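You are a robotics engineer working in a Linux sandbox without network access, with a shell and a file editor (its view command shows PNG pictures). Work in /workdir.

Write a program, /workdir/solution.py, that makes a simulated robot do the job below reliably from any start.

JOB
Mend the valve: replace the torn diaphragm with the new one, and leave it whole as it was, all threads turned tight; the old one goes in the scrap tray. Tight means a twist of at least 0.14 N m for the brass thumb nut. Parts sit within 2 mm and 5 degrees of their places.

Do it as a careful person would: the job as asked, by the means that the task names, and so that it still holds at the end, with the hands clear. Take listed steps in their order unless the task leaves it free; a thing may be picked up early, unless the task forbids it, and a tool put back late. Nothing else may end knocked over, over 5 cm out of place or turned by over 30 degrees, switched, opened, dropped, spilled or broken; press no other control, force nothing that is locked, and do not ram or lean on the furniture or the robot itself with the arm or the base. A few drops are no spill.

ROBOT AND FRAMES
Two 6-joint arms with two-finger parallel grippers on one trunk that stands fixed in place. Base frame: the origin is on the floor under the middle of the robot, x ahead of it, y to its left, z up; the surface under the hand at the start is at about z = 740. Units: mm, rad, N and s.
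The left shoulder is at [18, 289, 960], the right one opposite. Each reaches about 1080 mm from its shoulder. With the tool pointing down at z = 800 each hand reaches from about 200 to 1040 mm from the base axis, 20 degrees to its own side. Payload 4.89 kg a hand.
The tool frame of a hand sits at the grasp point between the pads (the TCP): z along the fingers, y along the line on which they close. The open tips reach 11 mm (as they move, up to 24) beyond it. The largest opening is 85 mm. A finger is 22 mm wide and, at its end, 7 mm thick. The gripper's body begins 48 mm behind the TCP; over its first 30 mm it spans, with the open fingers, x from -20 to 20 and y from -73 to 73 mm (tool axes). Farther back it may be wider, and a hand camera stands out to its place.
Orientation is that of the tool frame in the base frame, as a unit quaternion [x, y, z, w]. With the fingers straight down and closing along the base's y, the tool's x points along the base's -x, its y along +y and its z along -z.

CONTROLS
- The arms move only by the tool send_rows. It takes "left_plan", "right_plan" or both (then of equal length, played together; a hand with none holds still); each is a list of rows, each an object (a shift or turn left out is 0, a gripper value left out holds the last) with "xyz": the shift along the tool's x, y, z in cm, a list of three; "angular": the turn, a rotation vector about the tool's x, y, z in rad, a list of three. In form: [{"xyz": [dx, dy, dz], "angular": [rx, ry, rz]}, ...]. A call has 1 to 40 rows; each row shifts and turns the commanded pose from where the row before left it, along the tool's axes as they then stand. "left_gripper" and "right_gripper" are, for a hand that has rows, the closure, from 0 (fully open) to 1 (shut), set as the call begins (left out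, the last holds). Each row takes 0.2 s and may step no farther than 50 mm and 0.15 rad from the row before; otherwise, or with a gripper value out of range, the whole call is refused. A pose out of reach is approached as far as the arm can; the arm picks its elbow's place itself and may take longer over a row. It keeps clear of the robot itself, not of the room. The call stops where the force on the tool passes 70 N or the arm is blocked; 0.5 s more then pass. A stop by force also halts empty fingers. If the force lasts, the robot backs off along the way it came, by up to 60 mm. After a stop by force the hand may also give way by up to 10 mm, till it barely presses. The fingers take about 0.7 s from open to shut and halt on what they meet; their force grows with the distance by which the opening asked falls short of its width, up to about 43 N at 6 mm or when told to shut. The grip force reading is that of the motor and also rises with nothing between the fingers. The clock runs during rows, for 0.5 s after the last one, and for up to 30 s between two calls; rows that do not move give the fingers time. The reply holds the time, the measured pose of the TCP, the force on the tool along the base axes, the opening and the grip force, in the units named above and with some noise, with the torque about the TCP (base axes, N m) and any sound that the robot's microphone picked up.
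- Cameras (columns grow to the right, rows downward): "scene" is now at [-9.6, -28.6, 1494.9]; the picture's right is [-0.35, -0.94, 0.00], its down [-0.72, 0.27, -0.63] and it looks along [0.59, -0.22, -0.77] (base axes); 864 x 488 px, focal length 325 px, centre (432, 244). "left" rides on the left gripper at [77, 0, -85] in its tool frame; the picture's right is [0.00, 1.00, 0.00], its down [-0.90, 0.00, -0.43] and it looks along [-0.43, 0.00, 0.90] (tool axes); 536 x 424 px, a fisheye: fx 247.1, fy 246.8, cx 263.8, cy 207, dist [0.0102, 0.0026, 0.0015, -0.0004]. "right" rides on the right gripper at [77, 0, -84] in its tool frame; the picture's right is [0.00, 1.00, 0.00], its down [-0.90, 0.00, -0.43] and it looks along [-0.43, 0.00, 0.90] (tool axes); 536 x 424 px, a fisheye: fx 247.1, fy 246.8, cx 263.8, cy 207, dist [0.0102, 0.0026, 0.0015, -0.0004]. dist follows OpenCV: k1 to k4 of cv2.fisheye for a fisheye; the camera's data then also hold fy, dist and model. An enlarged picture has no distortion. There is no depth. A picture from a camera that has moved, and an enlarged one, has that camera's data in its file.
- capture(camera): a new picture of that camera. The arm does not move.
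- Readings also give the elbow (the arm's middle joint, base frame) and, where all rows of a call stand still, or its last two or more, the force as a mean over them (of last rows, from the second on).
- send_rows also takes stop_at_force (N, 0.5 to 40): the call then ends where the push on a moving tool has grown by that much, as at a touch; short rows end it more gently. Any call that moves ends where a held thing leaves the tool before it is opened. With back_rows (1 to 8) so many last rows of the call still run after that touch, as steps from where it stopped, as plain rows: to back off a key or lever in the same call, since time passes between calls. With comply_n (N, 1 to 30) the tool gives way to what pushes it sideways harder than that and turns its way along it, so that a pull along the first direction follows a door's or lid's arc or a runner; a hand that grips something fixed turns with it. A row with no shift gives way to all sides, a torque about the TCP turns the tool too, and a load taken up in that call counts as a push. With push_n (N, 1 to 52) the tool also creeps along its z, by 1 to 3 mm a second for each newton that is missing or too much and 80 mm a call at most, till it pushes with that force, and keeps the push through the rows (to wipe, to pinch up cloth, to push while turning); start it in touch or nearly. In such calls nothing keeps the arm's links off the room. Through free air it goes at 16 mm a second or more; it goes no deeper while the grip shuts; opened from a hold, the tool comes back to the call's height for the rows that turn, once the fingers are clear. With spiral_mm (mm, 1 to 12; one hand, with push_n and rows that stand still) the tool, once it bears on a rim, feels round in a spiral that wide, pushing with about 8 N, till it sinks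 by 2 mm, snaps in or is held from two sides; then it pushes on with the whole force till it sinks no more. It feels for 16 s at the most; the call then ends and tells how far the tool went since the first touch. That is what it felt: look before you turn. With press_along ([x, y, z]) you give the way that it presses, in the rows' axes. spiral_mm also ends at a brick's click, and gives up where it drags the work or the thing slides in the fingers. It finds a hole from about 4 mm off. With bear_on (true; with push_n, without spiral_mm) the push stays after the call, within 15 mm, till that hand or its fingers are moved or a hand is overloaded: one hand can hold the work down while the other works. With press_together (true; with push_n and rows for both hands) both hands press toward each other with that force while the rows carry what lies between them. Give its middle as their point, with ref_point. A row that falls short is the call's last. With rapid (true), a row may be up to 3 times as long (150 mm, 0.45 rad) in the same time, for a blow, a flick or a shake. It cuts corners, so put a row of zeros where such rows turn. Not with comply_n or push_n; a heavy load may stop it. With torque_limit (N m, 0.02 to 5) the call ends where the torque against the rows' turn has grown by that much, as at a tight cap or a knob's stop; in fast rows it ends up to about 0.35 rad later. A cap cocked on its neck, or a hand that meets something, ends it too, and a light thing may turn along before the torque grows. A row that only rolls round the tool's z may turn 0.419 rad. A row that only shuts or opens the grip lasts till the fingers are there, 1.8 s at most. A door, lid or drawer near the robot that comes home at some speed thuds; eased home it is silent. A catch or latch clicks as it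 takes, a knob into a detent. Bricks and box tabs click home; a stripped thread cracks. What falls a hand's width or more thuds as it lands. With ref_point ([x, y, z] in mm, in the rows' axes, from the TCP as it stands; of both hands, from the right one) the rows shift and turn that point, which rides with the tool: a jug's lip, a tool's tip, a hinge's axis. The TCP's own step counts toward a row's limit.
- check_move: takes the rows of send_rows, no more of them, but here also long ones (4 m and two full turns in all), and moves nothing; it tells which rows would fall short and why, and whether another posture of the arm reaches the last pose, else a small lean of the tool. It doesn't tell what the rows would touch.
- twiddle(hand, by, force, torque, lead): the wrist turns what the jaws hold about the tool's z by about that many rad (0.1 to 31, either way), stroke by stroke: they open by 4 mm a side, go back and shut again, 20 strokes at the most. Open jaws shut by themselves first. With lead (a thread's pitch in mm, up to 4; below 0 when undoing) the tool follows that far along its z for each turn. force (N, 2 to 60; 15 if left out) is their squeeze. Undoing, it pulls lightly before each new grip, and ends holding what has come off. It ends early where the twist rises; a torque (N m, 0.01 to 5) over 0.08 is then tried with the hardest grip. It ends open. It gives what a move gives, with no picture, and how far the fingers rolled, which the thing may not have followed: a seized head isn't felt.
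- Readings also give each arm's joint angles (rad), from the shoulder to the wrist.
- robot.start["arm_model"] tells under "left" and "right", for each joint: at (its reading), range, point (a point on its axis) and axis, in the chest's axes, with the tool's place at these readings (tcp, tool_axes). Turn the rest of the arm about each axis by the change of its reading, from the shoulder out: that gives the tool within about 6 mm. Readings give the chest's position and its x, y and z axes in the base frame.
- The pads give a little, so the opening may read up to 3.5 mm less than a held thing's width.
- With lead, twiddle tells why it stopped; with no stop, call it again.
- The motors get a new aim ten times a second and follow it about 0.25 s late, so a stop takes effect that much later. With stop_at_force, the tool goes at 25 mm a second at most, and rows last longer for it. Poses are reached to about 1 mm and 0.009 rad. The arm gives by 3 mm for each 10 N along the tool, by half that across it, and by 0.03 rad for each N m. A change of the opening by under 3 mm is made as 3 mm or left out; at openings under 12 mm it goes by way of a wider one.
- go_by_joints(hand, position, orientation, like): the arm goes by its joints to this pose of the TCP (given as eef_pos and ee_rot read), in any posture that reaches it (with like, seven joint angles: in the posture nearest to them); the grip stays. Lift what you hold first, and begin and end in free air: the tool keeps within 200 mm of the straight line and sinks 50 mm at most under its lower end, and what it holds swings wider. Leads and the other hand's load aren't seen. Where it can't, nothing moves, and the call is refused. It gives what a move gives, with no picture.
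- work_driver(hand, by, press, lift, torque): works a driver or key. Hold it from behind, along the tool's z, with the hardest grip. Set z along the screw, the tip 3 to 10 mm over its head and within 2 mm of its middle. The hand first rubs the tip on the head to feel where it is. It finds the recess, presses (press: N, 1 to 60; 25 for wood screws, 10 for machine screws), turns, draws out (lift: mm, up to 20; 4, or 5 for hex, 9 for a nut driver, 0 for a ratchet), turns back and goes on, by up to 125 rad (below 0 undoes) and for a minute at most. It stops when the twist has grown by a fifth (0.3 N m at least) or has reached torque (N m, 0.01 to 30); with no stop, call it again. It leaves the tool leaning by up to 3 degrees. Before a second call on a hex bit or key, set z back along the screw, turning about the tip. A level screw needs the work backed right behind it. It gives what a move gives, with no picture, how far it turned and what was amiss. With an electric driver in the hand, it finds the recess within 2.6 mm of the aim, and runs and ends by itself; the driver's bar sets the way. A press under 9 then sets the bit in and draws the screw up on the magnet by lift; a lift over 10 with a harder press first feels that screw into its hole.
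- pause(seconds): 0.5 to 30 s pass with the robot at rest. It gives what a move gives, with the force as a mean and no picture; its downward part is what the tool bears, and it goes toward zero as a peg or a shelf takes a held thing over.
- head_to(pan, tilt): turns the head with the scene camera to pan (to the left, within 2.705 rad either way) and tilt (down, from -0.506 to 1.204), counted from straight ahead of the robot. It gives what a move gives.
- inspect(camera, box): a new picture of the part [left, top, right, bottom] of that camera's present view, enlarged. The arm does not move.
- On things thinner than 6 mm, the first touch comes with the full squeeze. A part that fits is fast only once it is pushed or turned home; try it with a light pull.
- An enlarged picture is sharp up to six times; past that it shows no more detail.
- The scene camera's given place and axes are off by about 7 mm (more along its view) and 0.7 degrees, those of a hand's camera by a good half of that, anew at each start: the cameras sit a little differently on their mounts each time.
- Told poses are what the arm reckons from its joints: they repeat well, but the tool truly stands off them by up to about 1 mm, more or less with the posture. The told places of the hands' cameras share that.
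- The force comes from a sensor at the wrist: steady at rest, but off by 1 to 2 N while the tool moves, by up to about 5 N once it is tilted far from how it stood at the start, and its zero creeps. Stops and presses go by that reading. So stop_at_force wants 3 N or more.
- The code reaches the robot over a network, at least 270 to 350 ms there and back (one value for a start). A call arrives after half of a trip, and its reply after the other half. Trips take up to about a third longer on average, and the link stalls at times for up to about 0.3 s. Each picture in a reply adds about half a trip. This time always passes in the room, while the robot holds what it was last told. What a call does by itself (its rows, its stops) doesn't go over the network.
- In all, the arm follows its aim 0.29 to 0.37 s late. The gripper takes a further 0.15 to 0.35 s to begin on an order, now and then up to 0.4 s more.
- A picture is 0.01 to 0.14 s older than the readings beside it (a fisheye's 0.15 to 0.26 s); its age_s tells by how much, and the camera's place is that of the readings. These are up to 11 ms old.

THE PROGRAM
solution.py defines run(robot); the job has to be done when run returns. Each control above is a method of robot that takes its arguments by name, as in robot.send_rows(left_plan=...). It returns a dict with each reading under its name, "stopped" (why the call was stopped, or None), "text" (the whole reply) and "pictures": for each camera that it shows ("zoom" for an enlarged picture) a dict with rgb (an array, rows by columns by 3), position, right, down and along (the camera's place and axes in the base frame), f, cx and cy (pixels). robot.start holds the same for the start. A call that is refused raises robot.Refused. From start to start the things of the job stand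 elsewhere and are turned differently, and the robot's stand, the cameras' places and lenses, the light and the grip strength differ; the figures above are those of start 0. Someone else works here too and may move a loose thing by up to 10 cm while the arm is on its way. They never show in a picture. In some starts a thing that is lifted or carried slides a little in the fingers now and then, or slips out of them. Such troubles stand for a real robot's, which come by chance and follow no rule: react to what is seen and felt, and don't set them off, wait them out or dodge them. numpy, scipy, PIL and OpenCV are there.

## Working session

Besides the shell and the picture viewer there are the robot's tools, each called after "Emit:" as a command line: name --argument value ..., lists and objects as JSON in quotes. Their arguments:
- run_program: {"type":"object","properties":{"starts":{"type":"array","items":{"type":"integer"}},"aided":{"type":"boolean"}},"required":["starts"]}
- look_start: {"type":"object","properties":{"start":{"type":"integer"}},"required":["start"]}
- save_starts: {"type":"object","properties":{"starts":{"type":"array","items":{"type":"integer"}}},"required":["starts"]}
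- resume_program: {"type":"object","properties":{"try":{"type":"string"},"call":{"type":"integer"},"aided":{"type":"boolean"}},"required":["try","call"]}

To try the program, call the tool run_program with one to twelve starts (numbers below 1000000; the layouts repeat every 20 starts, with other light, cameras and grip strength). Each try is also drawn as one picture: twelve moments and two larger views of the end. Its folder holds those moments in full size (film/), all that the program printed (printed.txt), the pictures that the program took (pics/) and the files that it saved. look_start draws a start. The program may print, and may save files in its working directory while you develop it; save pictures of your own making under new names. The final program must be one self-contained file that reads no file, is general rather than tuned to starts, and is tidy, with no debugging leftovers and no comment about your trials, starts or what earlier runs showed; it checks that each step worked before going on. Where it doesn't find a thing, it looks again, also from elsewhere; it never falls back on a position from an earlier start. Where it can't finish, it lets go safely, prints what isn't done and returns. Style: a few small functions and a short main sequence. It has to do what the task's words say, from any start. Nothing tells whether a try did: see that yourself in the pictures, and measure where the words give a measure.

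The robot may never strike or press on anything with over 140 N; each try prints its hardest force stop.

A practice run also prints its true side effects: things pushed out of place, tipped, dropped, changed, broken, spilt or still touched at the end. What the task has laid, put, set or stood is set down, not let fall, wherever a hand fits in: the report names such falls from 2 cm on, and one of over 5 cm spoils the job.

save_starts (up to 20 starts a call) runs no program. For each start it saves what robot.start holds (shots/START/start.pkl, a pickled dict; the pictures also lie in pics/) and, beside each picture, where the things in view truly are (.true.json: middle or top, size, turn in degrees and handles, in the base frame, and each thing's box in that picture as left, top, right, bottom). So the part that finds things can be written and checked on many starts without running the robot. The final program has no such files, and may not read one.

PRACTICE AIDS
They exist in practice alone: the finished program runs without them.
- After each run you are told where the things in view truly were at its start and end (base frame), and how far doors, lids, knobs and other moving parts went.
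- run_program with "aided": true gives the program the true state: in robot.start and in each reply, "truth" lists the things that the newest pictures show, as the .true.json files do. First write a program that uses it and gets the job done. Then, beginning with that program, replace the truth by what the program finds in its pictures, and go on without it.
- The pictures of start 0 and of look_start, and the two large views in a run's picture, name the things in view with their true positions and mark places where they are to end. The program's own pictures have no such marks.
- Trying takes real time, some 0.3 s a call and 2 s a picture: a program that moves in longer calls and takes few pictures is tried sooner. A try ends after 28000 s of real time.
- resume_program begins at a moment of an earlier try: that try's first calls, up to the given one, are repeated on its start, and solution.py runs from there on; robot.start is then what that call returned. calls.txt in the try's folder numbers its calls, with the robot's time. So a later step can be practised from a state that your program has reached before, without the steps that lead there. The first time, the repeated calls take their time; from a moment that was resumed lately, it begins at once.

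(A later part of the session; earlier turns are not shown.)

View /workdir/pics/a.png

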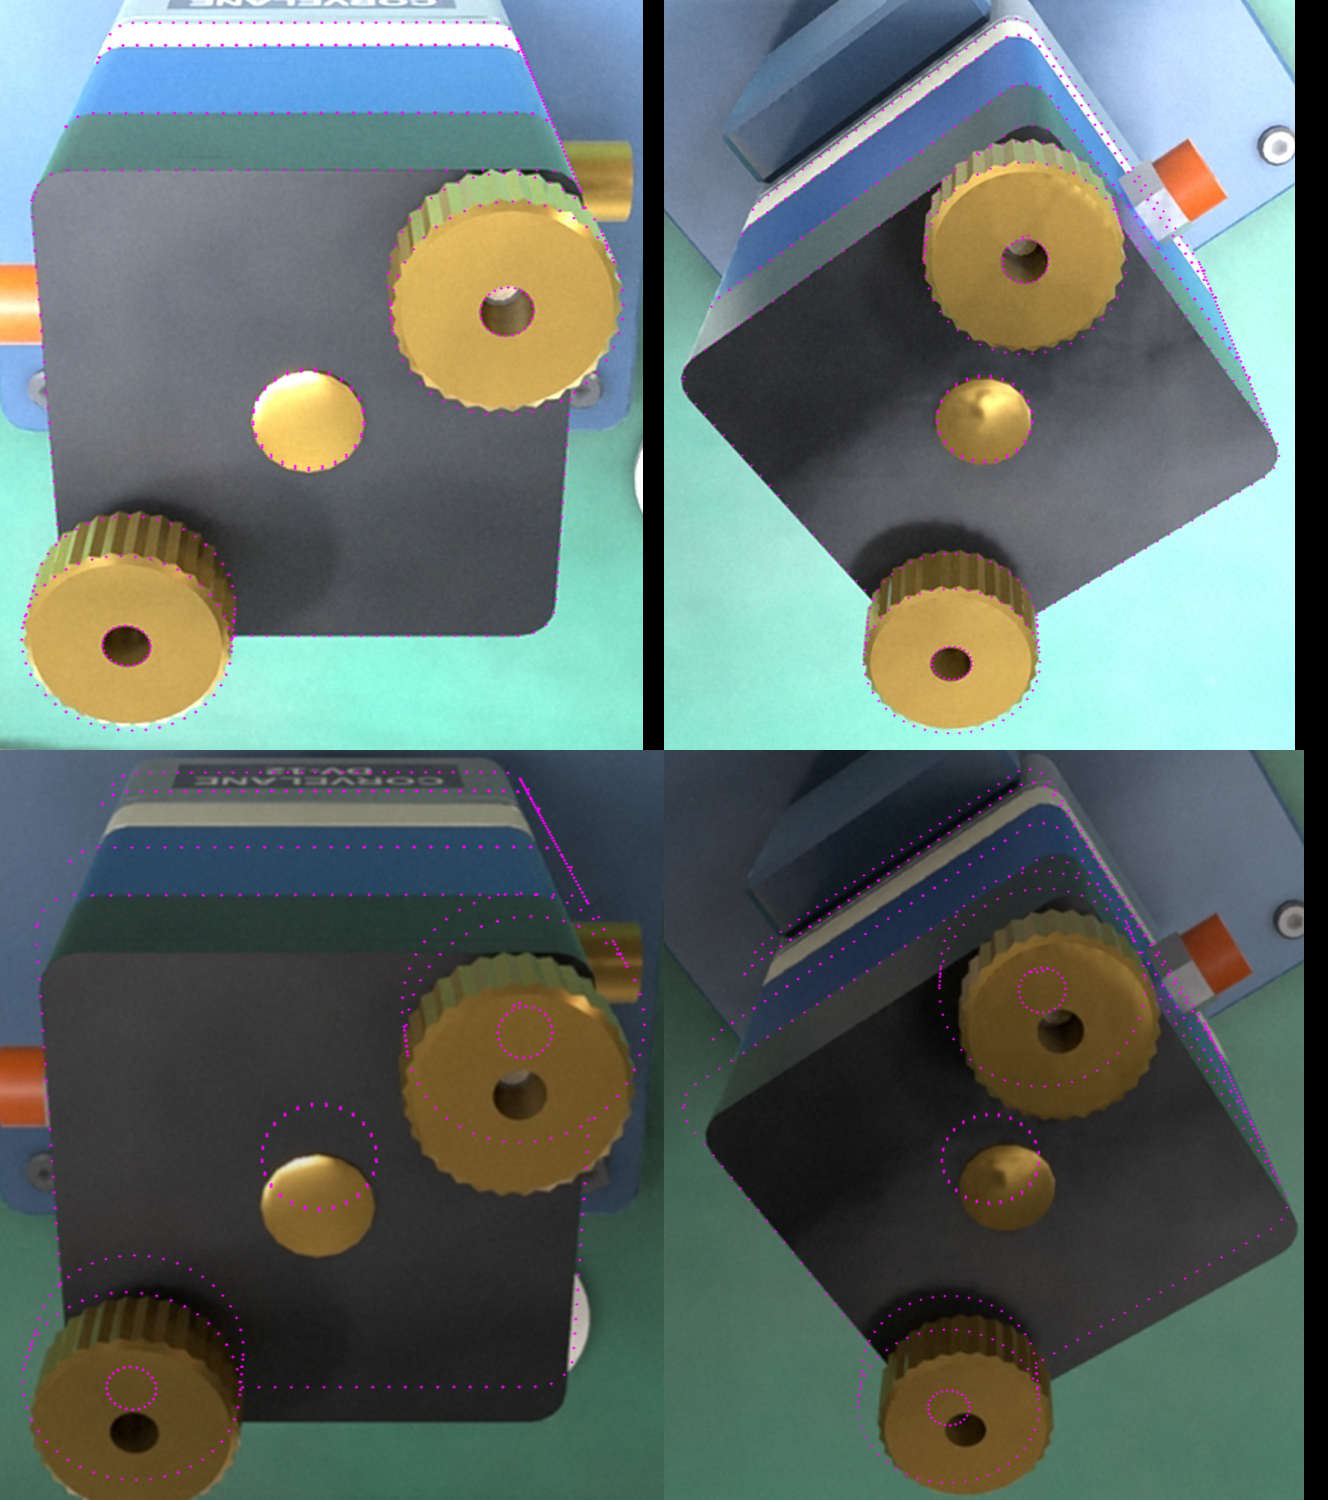

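```bash
cd /workdir; ls; ls src dev runs; cat src/a_head.py
```

```text
__pycache__
dev
ls_truth.py
pics
runs
shots
solution.py
src
start0
dev:
e1.py
e2.py
e3.py
e4.py
e5.py
e6.py
e7.py
e8.py
e9.py
lib0.py
mount0.npy
mount29.npy
mount4.npy
sheet.py
t1.py
vt.py

runs:
002_start0
003_start0
004_start0
005_start0
006_start0
007_start0
008_start0
009_start0
009_start10
009_start2
009_start3
009_start5
009_start6
009_start7
009_start9
010_start0
010_start10
010_start2
010_start3
010_start5
010_start6
010_start7
010_start9
011_start0
011_start29
011_start4
012_start0
013_start0

src:
a_head.py
b_shapes.py
d_vision.py
"""Replace the diaphragm of the DV-12 dosing valve.

Lengths are in mm and poses are 4x4 matrices in the robot's base frame.
"""
from collections import namedtuple

import cv2
import numpy as np
from scipy.optimize import least_squares
from scipy.spatial.transform import Rotation


# ---------------------------------------------------------------- poses

def pose_at(place=(0, 0, 0), turn=(0, 0, 0)):
    """The pose with that origin, turned by that rotation vector."""
    pose = np.eye(4)
    pose[:3, :3] = Rotation.from_rotvec(turn).as_matrix()
    pose[:3, 3] = place
    return pose


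def upright(place, yaw=0.0):
    return pose_at(place, (0, 0, yaw))


def shifted(pose, by):
    return pose_at(by) @ pose


def carried(pose, points):
    """Points of the pose's own frame, in the frame that the pose is given in."""
    return np.asarray(points, float) @ pose[:3, :3].T + pose[:3, 3]


def local(pose, points):
    return (np.asarray(points, float) - pose[:3, 3]) @ pose[:3, :3]


def nudged(pose, step, axes=np.eye(3)):
    """The pose shifted by step[:3] and turned in place by step[3:], along the given axes."""
    out = pose_at(turn=axes @ step[3:]) @ pose
    out[:3, 3] = pose[:3, 3] + axes @ step[:3]
    return out


def yaw_of(pose):
    return np.arctan2(pose[1, 0] - pose[0, 1], pose[0, 0] + pose[1, 1])


def tilt_of(pose):
    return np.arccos(np.clip(pose[2, 2], -1, 1))


def wrapped(angle, period=2 * np.pi):
    return (angle + period / 2) % period - period / 2


def gap(a, b):
    """The level distance between two places."""
    return np.hypot(a[0] - b[0], a[1] - b[1])


def grid(half, step):
    ticks = np.arange(-round(half / step), round(half / step) + 1) * step
    return np.stack(np.meshgrid(ticks, ticks), -1).reshape(-1, 2)
```

```bash
cd /workdir; cat src/b_shapes.py; cat src/d_vision.py; cat dev/vt.py; cat dev/t1.py
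```

```text
# ---------------------------------------------------------------- shapes

# An upright prism with rounded corners. Its colour is a name, or HOLE for a cut-out.
Prism = namedtuple("Prism", "half_x half_y corner low high colour x y edged", defaults=(0, 0, True))
HOLE = "hole"


def disc(diameter, low, high, colour, x=0, y=0, edged=True):
    return Prism(diameter / 2, diameter / 2, diameter / 2, low, high, colour, x, y, edged)


def prism_distance(prism, points, longer=0.0):
    dx = np.abs(points[..., 0] - prism.x) - prism.half_x + prism.corner
    dy = np.abs(points[..., 1] - prism.y) - prism.half_y + prism.corner
    side = np.hypot(np.maximum(dx, 0), np.maximum(dy, 0)) + np.minimum(np.maximum(dx, dy), 0)
    end = np.maximum(prism.low - points[..., 2], points[..., 2] - prism.high)
    return np.maximum(side - prism.corner, end - longer)


def outline(prism):
    """Points about evenly spread round a prism, and the outward normals there."""
    quarter = np.linspace(0, np.pi / 2, 12)
    corners = []
    for k, (sx, sy) in enumerate([(1, 1), (-1, 1), (-1, -1), (1, -1)]):
        arc = np.c_[np.cos(quarter + k * np.pi / 2), np.sin(quarter + k * np.pi / 2)]
        corners.append(prism.corner * arc + [sx * (prism.half_x - prism.corner), sy * (prism.half_y - prism.corner)])
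    ring = np.vstack(corners + [corners[0][:1]]) + [prism.x, prism.y]
    run = np.r_[0, np.cumsum(np.linalg.norm(np.diff(ring, axis=0), axis=1))]
    ticks = np.linspace(0, run[-1], int(np.clip(run[-1] / 1.5, 24, 120)), endpoint=False)
    points = np.c_[np.interp(ticks, run, ring[:, 0]), np.interp(ticks, run, ring[:, 1])]
    along = np.roll(points, -1, 0) - np.roll(points, 1, 0)
    along /= np.linalg.norm(along, axis=1, keepdims=True)
    return points, np.c_[along[:, 1], -along[:, 0]]


def at_height(points, z):
    return np.c_[points, np.broadcast_to(z, len(points))]


class Shape:
    """A rigid thing made of prisms, with its edges and points of its coloured skin."""

    def __init__(self, *prisms):
        self.prisms = prisms
        self.solids = [p for p in prisms if p.colour != HOLE]
        self.holes = [p for p in prisms if p.colour == HOLE]
        self.rings = [(p, *outline(p)) for p in prisms]
        self.hull = np.vstack([at_height(ring, z) for p, ring, _ in self.rings for z in (p.low, p.high)])
        skin, normals, colours = [], [], []
        for p, ring, normal in self.rings:
            if p.colour == HOLE:
                continue
            faces = [(at_height(ring[::3], p.low + share * (p.high - p.low)), at_height(normal[::3], 0))
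                     for share in (0.3, 0.7)]
            for z, up in ((p.low, -1), (p.high, 1)):
                for share in (0.3, 0.6, 0.85):
                    points = at_height((ring[::3] - [p.x, p.y]) * share + [p.x, p.y], z)
                    faces.append((points, np.tile([0, 0, up], (len(points), 1))))
            for points, outward in faces:
                bare = (self.distance(points + 0.5 * outward) > 0) & (self.distance(points - 0.5 * outward) < 0)
                skin.append(points[bare])
                normals.append(outward[bare])
                colours += [p.colour] * bare.sum()
        self.skin, self.normals, self.colours = np.vstack(skin), np.vstack(normals), np.array(colours)

    def distance(self, points):
        far = np.min([prism_distance(p, points) for p in self.solids], axis=0)
        for hole in self.holes:
            far = np.maximum(far, -prism_distance(hole, points, longer=0.5))
        return far

    def edges(self, eye):
        """Points on the rims and on the side contours as seen from eye, with their directions."""
        points, ways = [], []
        for p, ring, normal in self.rings:
            if not p.edged:
                continue
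            for z in (p.low, p.high):
                points.append(at_height(ring, z))
                ways.append(np.c_[-normal[:, 1], normal[:, 0], np.zeros(len(ring))])
            facing = np.einsum("ij,ij->i", eye[:2] - ring, normal) > 0
            for k in np.flatnonzero(facing != np.roll(facing, 1)) if p.colour != HOLE else []:
                heights = np.arange(p.low + 1, p.high - 0.5, 1.5)
                points.append(at_height(np.tile(ring[k], (len(heights), 1)), heights))
                ways.append(np.tile([0.0, 0.0, 1.0], (len(heights), 1)))
        return np.vstack(points), np.vstack(ways)


def raised(prisms, z, x=0, y=0):
    return [p._replace(low=p.low + z, high=p.high + z, x=p.x + x, y=p.y + y) for p in prisms]


def in_sight(eye, points, bodies):
    """Which points no body (shape, pose) hides from the eye."""
    way = eye - points
    way /= np.linalg.norm(way, axis=1, keepdims=True)
    steps = np.r_[0.6, 1.2, 2:12:1.5, 12:60:3, 60:170:6]
    trail = points[:, None] + steps[:, None] * way[:, None]
    free = np.ones(len(points), bool)
    for shape, pose in bodies:
        free[free] = shape.distance(local(pose, trail[free])).min(axis=1, initial=1.0) > -0.15
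    return free


# ---------------------------------------------------------------- pictures

class View:
    """A picture with its camera's geometry; mount corrects the told pose of the camera."""

    def __init__(self, picture, mount=np.eye(4), hand=()):
        self.picture, self.hand = picture, list(hand)
        self.told = np.eye(4)
        self.told[:3] = np.c_[picture["right"], picture["down"], picture["along"], picture["position"]]
        self.pose = self.told @ mount
        self.image = cv2.GaussianBlur(picture["rgb"].astype(np.float32), (0, 0), 0.8)
        self.size = np.array(self.image.shape[1::-1])

    def project(self, points, camera=None):
        pic = self.picture
        seen = local(self.pose if camera is None else camera, points)
        if "dist" in pic:
            aside = np.hypot(seen[..., 0], seen[..., 1]) + 1e-9
            angle = np.arctan2(aside, seen[..., 2])
            scale = angle * np.polyval([*pic["dist"][::-1], 1], angle ** 2) / aside
        else:
            scale = 1 / np.maximum(seen[..., 2], 1e-3)
        return seen[..., :2] * scale[..., None] * [pic["f"], pic.get("fy", pic["f"])] + [pic["cx"], pic["cy"]]

    def shows(self, pixels, margin=2):
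        return np.all((pixels > margin) & (pixels < self.size - 1 - margin), axis=-1)

    def density(self, place):
        """Pixels to the mm at that place."""
        return self.picture["f"] / np.linalg.norm(place - self.pose[:3, 3])


def sample(image, pixels):
    flat = pixels.reshape(-1, 2).astype(np.float32)
    padded = np.resize(flat, (-(-len(flat) // 1024), 1024, 2))
    values = cv2.remap(image, padded, None, cv2.INTER_LINEAR, borderMode=cv2.BORDER_REPLICATE)
    return values.reshape(-1, *image.shape[2:])[:len(flat)].reshape(*pixels.shape[:-1], *image.shape[2:])


def seen_edges(view, shape, pose, others=()):
    """The shape's edge points that the view shows, their pixels and the normals there."""
    eye = view.pose[:3, 3]
    points, ways = shape.edges(local(pose, eye))
    places = carried(pose, points)
    pixels = view.project(places)
    along = view.project(carried(pose, points + 0.1 * ways)) - pixels
    along /= np.linalg.norm(along, axis=1, keepdims=True) + 1e-9
    keep = view.shows(pixels, 4)
    keep[keep] = in_sight(eye, places[keep], [(shape, pose), *view.hand, *others])
    return points[keep], pixels[keep], np.c_[along[keep, 1], -along[keep, 0]]


def find_edges(view, pixels, normals, reach):
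    """For each pixel the offset along its normal of the best edge within reach, and its strength."""
    ticks = np.arange(-np.ceil(reach) - 2, np.ceil(reach) + 3)
    along = normals[:, ::-1] * [1, -1]
    line = pixels[:, None] + ticks[:, None] * normals[:, None]
    profile = np.mean([sample(view.image, line + k * along[:, None]) for k in (-3, -1.5, 0, 1.5, 3)], axis=0)
    slope = np.linalg.norm(np.diff(np.sqrt(profile + 20) * 20, axis=1), axis=2)
    middle = ticks[1:-2] + 0.5
    before, here, after = slope[:, :-2], slope[:, 1:-1], slope[:, 2:]
    worth = np.sqrt(here) * ((here >= before) & (here > after)) * np.exp(-(middle / reach) ** 2)
    best = (np.arange(len(pixels)), worth.argmax(axis=1))
    fine = 0.5 * (before - after)[best] / np.minimum((before - 2 * here + after)[best], -1e-6)
    return middle[best[1]] + np.clip(fine, -0.5, 0.5), here[best] * (worth[best] > 0)


def align(views, shape, pose, slack, reaches, axes=np.eye(3), mount_slack=(0,) * 6, others=()):
    """Fit a shape's edges to the pictures, searching ever nearer.

    slack tells how far the pose may be off along and about the axes (0: not at all), and
    mount_slack the same of the camera's mount. Returns the pose and the change of the mount.
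    """
    spread = np.r_[slack, mount_slack].astype(float)
    free = spread > 0
    cameras = [view.pose for view in views]

    def unpack(values):
        step = np.zeros(12)
        step[free] = values * spread[free]
        return nudged(pose, step[:6], axes), pose_at(step[6:9], step[9:])

    def misfit(values):
        now, change = unpack(values)
        rows = [0.3 * values]
        for view, camera, (points, normals, goal, weight) in zip(views, cameras, matches):
            pixels = view.project(carried(now, points), camera @ change)
            rows.append(weight * (np.einsum("ij,ij->i", pixels, normals) - goal))
        return np.concatenate(rows)

    values = np.zeros(free.sum())
    for reach in reaches:
        now, change = unpack(values)
        matches = []
        for view, camera in zip(views, cameras):
            view.pose = camera @ change
            points, pixels, normals = seen_edges(view, shape, now, others)
            if len(points) < 8:
                matches.append((points[:0], normals[:0], 0.0, 0.0))
                continue
            span = max(2.0, reach * view.density(now[:3, 3]))
            offset, strength = find_edges(view, pixels, normals, span)
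            weight = np.clip(strength / 6 - 0.15, 0, 1) / (0.25 * span)
            matches.append((points, normals, np.einsum("ij,ij->i", pixels, normals) + offset, weight))
        values = least_squares(misfit, values, loss="cauchy", max_nfev=12).x
    now, change = unpack(values)
    for view, camera in zip(views, cameras):
        view.pose = camera @ change
    return now, change


def edge_support(view, shape, pose, others=()):
    """The share of the shape's visible edges that the picture bears out."""
    _, pixels, normals = seen_edges(view, shape, pose, others)
    if len(pixels) < 20:
        return 0.0
    near = max(1.2, 0.4 * view.density(pose[:3, 3]))
    offset, strength = find_edges(view, pixels, normals, 1.5 * near)
    return np.mean((np.abs(offset) < near) * np.clip(strength / 2.5 - 0.6, 0, 1))


import sys, json, pickle, time
import numpy as np, cv2
from PIL import Image
np.set_printoptions(precision=2, suppress=True, linewidth=200)
import glob
def load_src(*names):
    g={}
    src=''.join(open(f).read() for f in sorted(glob.glob('/workdir/src/*.py')) if not names or f.split('/')[-1][0] in names)
    exec(compile(src,'src','exec'),g); return g
def load_pic(path):
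    d=json.load(open(path.replace('.png','.json')))
    for k in ('position','right','down','along'): d[k]=np.array(d[k],float)
    d['rgb']=np.array(Image.open(path).convert('RGB')); return d
def overlay(G, view, shape, pose, scale=2, others=(), crop=True, img=None, col=(255,0,255)):
    im=cv2.resize(view.picture['rgb'],None,fx=scale,fy=scale,interpolation=cv2.INTER_CUBIC) if img is None else img
    _,px,_=G['seen_edges'](view,shape,pose,others)
    for u,v in (px+0.5)*scale-0.5: cv2.circle(im,(int(u*8),int(v*8)),8,col,-1,cv2.LINE_AA,3)
    if crop and len(px):
        a=np.maximum((px.min(0)-12)*scale,0).astype(int); b=((px.max(0)+12)*scale).astype(int); im=im[a[1]:b[1],a[0]:b[0]]
    return im
def sheet(ims, cols, name='a.png', size=None):
    if size: ims=[cv2.resize(i,None,fx=size/max(i.shape[:2]),fy=size/max(i.shape[:2]),interpolation=cv2.INTER_AREA) for i in ims]
    w=max(i.shape[1] for i in ims); h=max(i.shape[0] for i in ims); rows=-(-len(ims)//cols)
    W=np.zeros((h*rows,w*cols,3),np.uint8)
    for k,i in enumerate(ims): W[(k//cols)*h:(k//cols)*h+i.shape[0],(k%cols)*w:(k%cols)*w+i.shape[1]]=i
    Image.fromarray(W).save('/workdir/pics/'+name)
from vt import *
G=load_src(); globals().update(G)
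nut=[disc(22,7,15,'brass'),disc(5,0,15,HOLE)]
top=Shape(Prism(28,28,4,112,132,'dark'),Prism(28,28,4,82,112,'blue'),Prism(28,28,4,70,82,'white'),disc(12,132,132.5,'brass'),*raised(nut,132,-19,19),*raised(nut,132,19,-19))
ims=[]
for s in (0,4,29):
    d=pickle.load(open(f'/workdir/runs/011_start{s}/calib.pkl','rb'))
    V=d[0]['V']; pose=upright([V[0],V[1],740])
    views=[View(x['zoom']) for x in d]
    t=time.time()
    p,m=align(views[:1],top,pose,(5,5,5,0,0,0.05),(6,4,3,2,1))
    print(s,'single',p[:3,3]-pose[:3,3],edge_support(views[0],top,p))
    for sel in (range(10),[0,2,5],[0,2,3,7],[0,1,2,3]):
        views=[View(d[i]['zoom']) for i in sel]
        p,m=align(views,top,pose,(5,5,5,0,0,0.05),(7,5,3,2,1,0.6,0.4),mount_slack=(4,4,4,.01,.01,.01))
        print('  ',list(sel),p[:3,3]-pose[:3,3],np.degrees(yaw_of(p)).round(2),m[:3,3],np.degrees(Rotation.from_matrix(m[:3,:3]).as_rotvec()),np.array([edge_support(v,top,p) for v in views]),round(time.time()-t,1))
        if len(sel)==10:
            ims+= [overlay(G,views[i],top,p) for i in (0,5)]
            np.save(f'/workdir/dev/mount{s}.npy',m)
            for v in views:
                q,_=align([v],top,p,(2,2,2,0,0,0.02),(1,0.6,0.4)); print('      ',q[:3,3]-p[:3,3],end='')
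            print()
sheet(ims[:4],2,size=750)
```

```bash
cd /workdir; cat dev/lib0.py; cat dev/e9.py; cat dev/sheet.py; nproc; free -g
```

```text
import numpy as np, time
from scipy.spatial.transform import Rotation as Rot
np.set_printoptions(precision=2, suppress=True, linewidth=200)
def down(yaw=0.0):
    return Rot.from_euler('z', yaw).as_matrix() @ np.diag([-1.0, 1.0, -1.0])
class Arm:
    def __init__(s, robot, hand):
        s.robot, s.hand, s.last = robot, hand, robot.start
        s.truth = {}
    def get(s, k): return s.last[s.hand + '_' + k]
    @property
    def pos(s): return np.array(s.get('eef_pos'), float)
    @property
    def rot(s): return Rot.from_quat(s.get('ee_rot')).as_matrix()
    def note(s, r, tag=''):
        s.last = r
        e = Rot.from_matrix(s.rot @ down().T).as_rotvec()
        print(f"{tag} t={r['clock']} pos={s.pos} rv={np.degrees(e)} F={s.get('contact_force')} M={s.get('moment')} open={s.get('opening')} gf={s.get('grip_force')} stop={r['stopped']} pics={list(r.get('pictures',{}))}")
        return r
    def rows(s, rows, width=None, tag='rows', **kw):
        a = {s.hand + '_plan': rows}
        if width is not None: a[s.hand + '_gripper'] = float(np.clip(1 - width / 85, 0, 1))
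        return s.note(s.robot.send_rows(**a, **kw), tag)
    def plan(s, pts, step=40, astep=0.14):
        p, R, out = s.pos, s.rot, []
        for q, Q in pts:
            q = np.array(q, float); Q = R if Q is None else Q
            rv = Rot.from_matrix(R.T @ Q).as_rotvec()
            n = max(1, int(np.ceil(np.linalg.norm(q - p) / step)), int(np.ceil(np.linalg.norm(rv) / astep)))
            d = (q - p) / n
            for i in range(n):
                out.append({'xyz': (R.T @ d / 10).tolist(), 'angular': (rv / n).tolist()})
                R = R @ Rot.from_rotvec(rv / n).as_matrix()
            p = q
        return out
    def go(s, q, Q=None, width=None, step=40, **kw):
        return s.rows(s.plan([(q, Q)], step), width, tag=f'go{np.array(q)}', **kw)
    def path(s, pts, width=None, step=40, **kw):
        return s.rows(s.plan(pts, step), width, tag=f'path{np.array(pts[-1][0])}', **kw)
    def grip(s, width, n=1):
        return s.rows([{}] * n, width, tag=f'grip{width}')
def show_truth(r):
    for t in r.get('truth', []):
        if t['name'] not in ('leaflet', 'scrap', 'scrap tray'):
            print('    ', t['name'], t.get('centre'), t['size'], t['yaw'], t.get('tilt'), t.get('foot_top_z'))
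def roll(a, ang, dz=0.0, width=None, **kw):
    n = int(np.ceil(abs(ang)/0.41))
    return a.rows([{'xyz':[0,0,dz/10/n],'angular':[0,0,ang/n]}]*n, width, tag=f'roll{ang:.2f}', **kw)
def touch(a, dist, f=4, step=2.0, **kw):
    n = int(np.ceil(dist/step))
    return a.rows([{'xyz':[0,0,dist/10/n]}]*n, tag='touch', stop_at_force=f, **kw)
def zoom(robot, a, box=(180,150,350,320)):
    r = robot.inspect(camera=a.hand, box=list(box)); return r
def names(r, *keys):
    for t in r.get('truth', []):
        if not keys and t['name'] not in ('leaflet', 'scrap', 'scrap tray') or any(k in t['name'] for k in keys):
            print('    ', t['name'], t.get('centre'), t['size'], t['yaw'], t.get('tilt'), t.get('foot_top_z'))
def project(pic, P):
    P = np.atleast_2d(P) - pic['position']
    x, y, z = P @ pic['right'], P @ pic['down'], P @ pic['along']
    if pic.get('model') == 'fisheye':
        r = np.hypot(x, y) + 1e-9; th = np.arctan2(r, z); k = pic['dist']
        d = th * (1 + k[0]*th**2 + k[1]*th**4 + k[2]*th**6 + k[3]*th**8)
        return np.c_[pic['f']*d*x/r + pic['cx'], pic['fy']*d*y/r + pic['cy']]
    return np.c_[pic['f']*x/z + pic['cx'], pic['f']*y/z + pic['cy']]
def aim(robot, cam, P, half):
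    pic = robot.capture(camera=cam)['pictures'][cam]
    u, v = project(pic, P)[0]
    h = half / np.linalg.norm(np.array(P) - pic['position']) * pic['f']
    return robot.inspect(camera=cam, box=[int(u-h), int(v-h), int(u+h), int(v+h)])
def run(robot):
    a = Arm(robot, 'left')
    def note(r, tag=''):
        a.last=r
        t=[t for t in r['truth'] if 'nut' in t['name']]
        t=min(t,key=lambda t:abs(t['centre'][0]-551)) if t else {}
        print(f"{tag[:12]} t={r['clock']} p={a.pos} j6={a.get('joint angles')[6]} F={a.get('contact_force')} Mz={a.get('moment')[2]} o={a.get('opening')} g={a.get('grip_force')} nut={t.get('centre')} {t.get('yaw')} {t.get('tilt')} {(r['stopped'] or '')[:90]} {r.get('heard','')}")
        return r
    a.note=note
    roll(a,-4.3)
    a.go([551,-31,897])
    a.grip(19)
    for k in range(3):
        r=roll(a,5.4,0.7,torque_limit=0.15)
        r2=a.rows([{}]*3)
        a.grip(32)
        if r['stopped']: break
        roll(a,-5.4); a.grip(19)
    j=a.get('joint angles')[6]
    roll(a,j-2.8); a.go([551,-31,897]); a.grip(10)
    for k in range(4):
        a.rows([{'angular':[0,0,-0.015]}]*2+[{}]*2, tag='undo')
    for k in range(14):
        a.rows([{'angular':[0,0,0.015]}]*2+[{}]*2, tag='do')
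    a.grip(32)
    for tq in (0.2,0.5,1.0):
        r=note(robot.twiddle(hand='left',by=1.5,force=20,torque=tq,lead=0.8)); print(r['text'].split('head pan')[1])
    print('\n'*1500)
import sys
from PIL import Image, ImageDraw
# usage: sheet.py out cols scale files...
out, cols, scale = sys.argv[1], int(sys.argv[2]), float(sys.argv[3])
ims=[Image.open(f).convert('RGB') for f in sys.argv[4:]]
ims=[i.resize((int(i.width*scale),int(i.height*scale)),Image.LANCZOS) if scale!=1 else i for i in ims]
w=max(i.width for i in ims); h=max(i.height for i in ims)
rows=(len(ims)+cols-1)//cols
W=Image.new('RGB',(w*cols,h*rows))
for k,i in enumerate(ims):
    ImageDraw.Draw(i).text((3,3),sys.argv[4+k].split('/')[-1],fill=(255,0,255))
    W.paste(i,((k%cols)*w,(k//cols)*h))
W.save('/workdir/pics/'+out)
2
               total        used        free      shared  buff/cache   available
Mem:               3           0           3           0           0           3
Swap:              0           0           0
```

```bash
cd /workdir; ls shots/0 shots/0/pics; python3 dev/sheet.py a.png 2 1 shots/0/pics/*scene.png shots/0/pics/*left.png shots/4/pics/*scene.png shots/4/pics/*left.png; cat shots/0/pics/*scene.true.json | head -c 3500; ls runs/007_start0/pics runs/008_start0/pics runs/006_start0/pics| grep png | tr '\n' ' '
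```

```text
shots/0:
pics
start.pkl

shots/0/pics:
000_left.json
000_left.png
000_left.true.json
000_right.json
000_right.png
000_right.true.json
000_scene.json
000_scene.png
000_scene.true.json
{"time_s": 0.0, "things": [{"name": "new diaphragm", "centre": [648.0, 33.0, 747.0], "size": [40.0, 40.0, 14.0], "yaw": 39.0, "tilt": 0, "foot_top_z": [740.0, 754.0], "box": [329, 252, 343, 264]}, {"name": "guide plate", "centre": [570.0, -50.0, 816.0], "size": [56.0, 56.0, 12.0], "yaw": -90.0, "tilt": 0, "foot_top_z": [810.0, 822.0], "box": [357, 256, 378, 265]}, {"name": "air cylinder", "centre": [570.0, -56.0, 837.0], "size": [67.0, 56.0, 30.0], "yaw": -90.0, "tilt": 0, "foot_top_z": [822.0, 852.0], "box": [355, 242, 379, 262]}, {"name": "valve cover", "centre": [570.0, -50.0, 862.0], "size": [56.0, 56.0, 20.0], "yaw": -90.0, "tilt": 0, "foot_top_z": [852.0, 872.0], "box": [349, 231, 376, 255]}, {"name": "brass thumb nut", "centre": [551.0, -31.0, 879.0], "size": [22.0, 22.0, 15.0], "yaw": -90.0, "tilt": 0, "foot_top_z": [872.0, 887.0], "box": [351, 240, 360, 249]}, {"name": "brass thumb nut", "centre": [589.0, -69.0, 879.0], "size": [22.0, 22.0, 15.0], "yaw": -90.0, "tilt": 0, "foot_top_z": [872.0, 887.0], "box": [362, 226, 371, 234]}, {"name": "scrap", "top": [620.0, -350.0, 744.0], "size": [122.0, 82.0], "yaw": -90.0}, {"name": "scrap tray", "centre": [620.0, -350.0, 757.0], "size": [140.0, 100.0, 35.0], "yaw": -90.0, "tilt": 0, "foot_top_z": [740.0, 775.0], "box": [433, 207, 487, 245]}, {"name": "leaflet", "centre": [826.0, -26.0, 873.0], "size": [420.0, 193.0, 265.0], "yaw": -98.0, "tilt": 0, "foot_top_z": [740.0, 1005.0], "box": [247, 123, 412, 245]}]}141_left.png 149_right.png 150_zoom.png 155_zoom.png 162_right.png 163_zoom.png 164_zoom.png 166_zoom.png 169_zoom.png 142_left.png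 150_right.png 151_zoom.png 156_zoom.png 163_right.png 164_zoom.png 170_zoom.png 176_right.png 177_zoom.png 178_zoom.png 181_zoom.png 142_left.png 150_right.png 151_zoom.png 156_zoom.png 163_right.png 164_zoom.png 170_zoom.png 177_right.png 178_zoom.png 183_zoom.png 190_right.png 
```

View /workdir/pics/a.png

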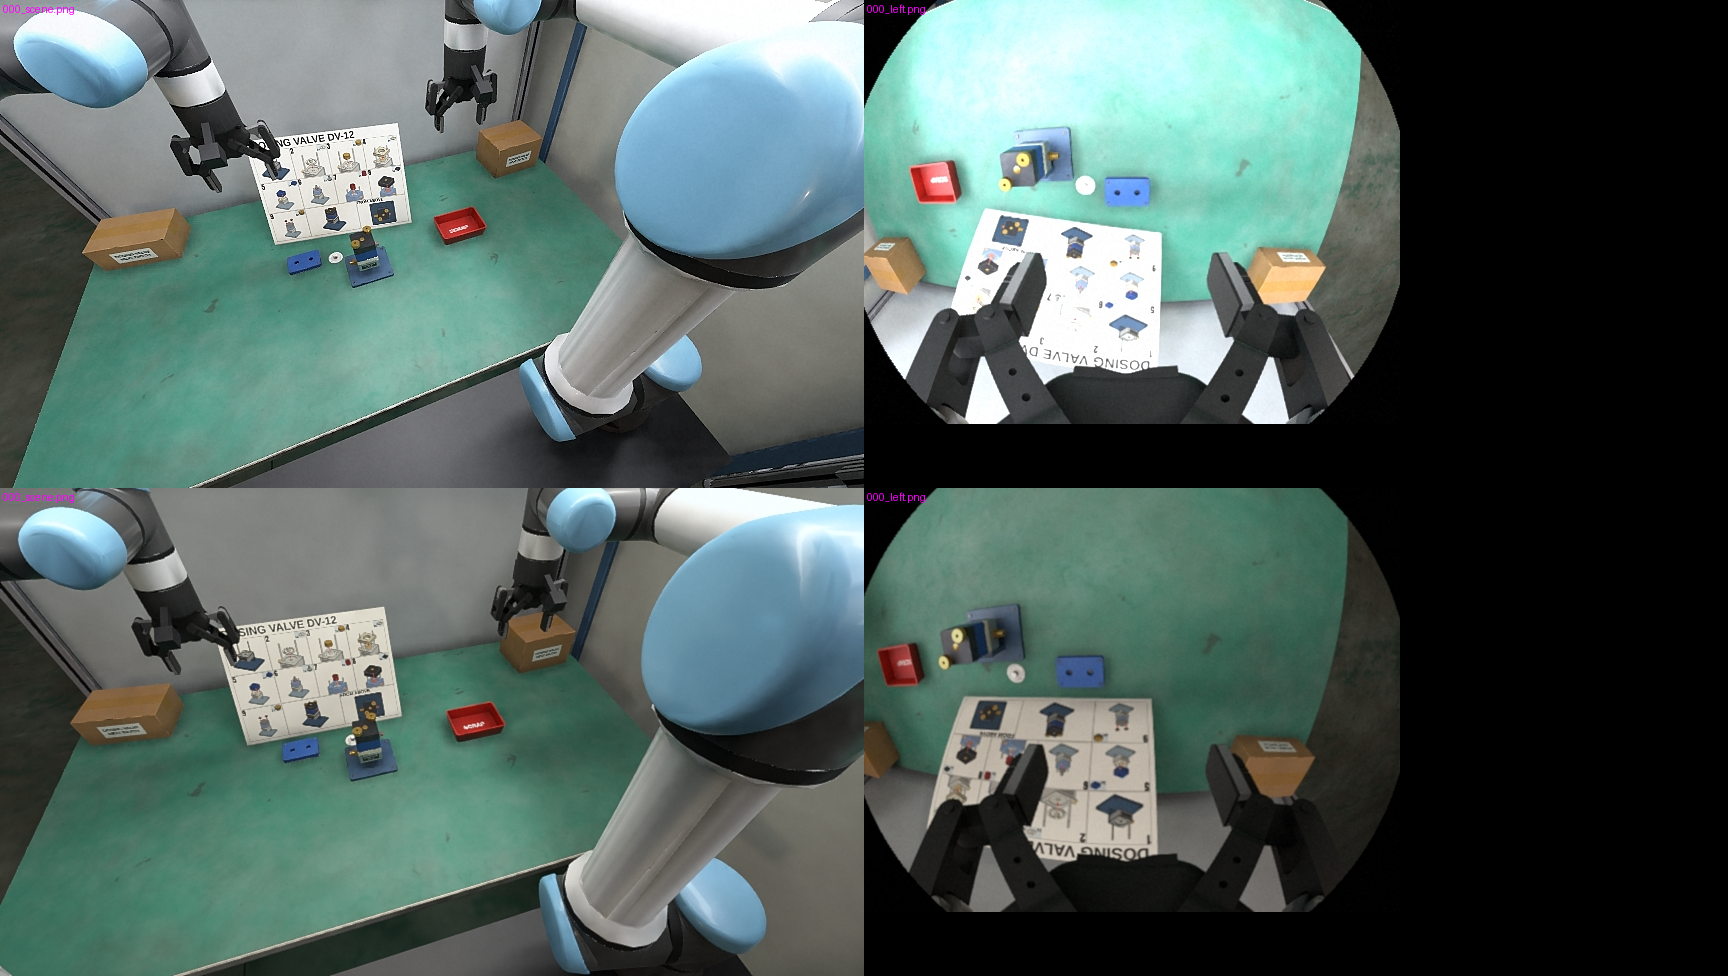

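```bash
cd /workdir; ls runs/003_start0/pics runs/005_start0/pics | grep png | tr '\n' ' '; python3 dev/sheet.py a.png 4 0.8 runs/007_start0/pics/{151,156,164,170,177,181}_zoom.png runs/008_start0/pics/{164,170,178,183}_zoom.png runs/006_start0/pics/{150,166}_zoom.png
```

```text
000_left.png 000_right.png 000_scene.png 004_zoom.png 017_zoom.png 021_left.png 022_zoom.png 070_zoom.png 076_zoom.png 125_zoom.png 129_zoom.png 131_zoom.png 135_zoom.png 138_zoom.png 139_left.png 
```

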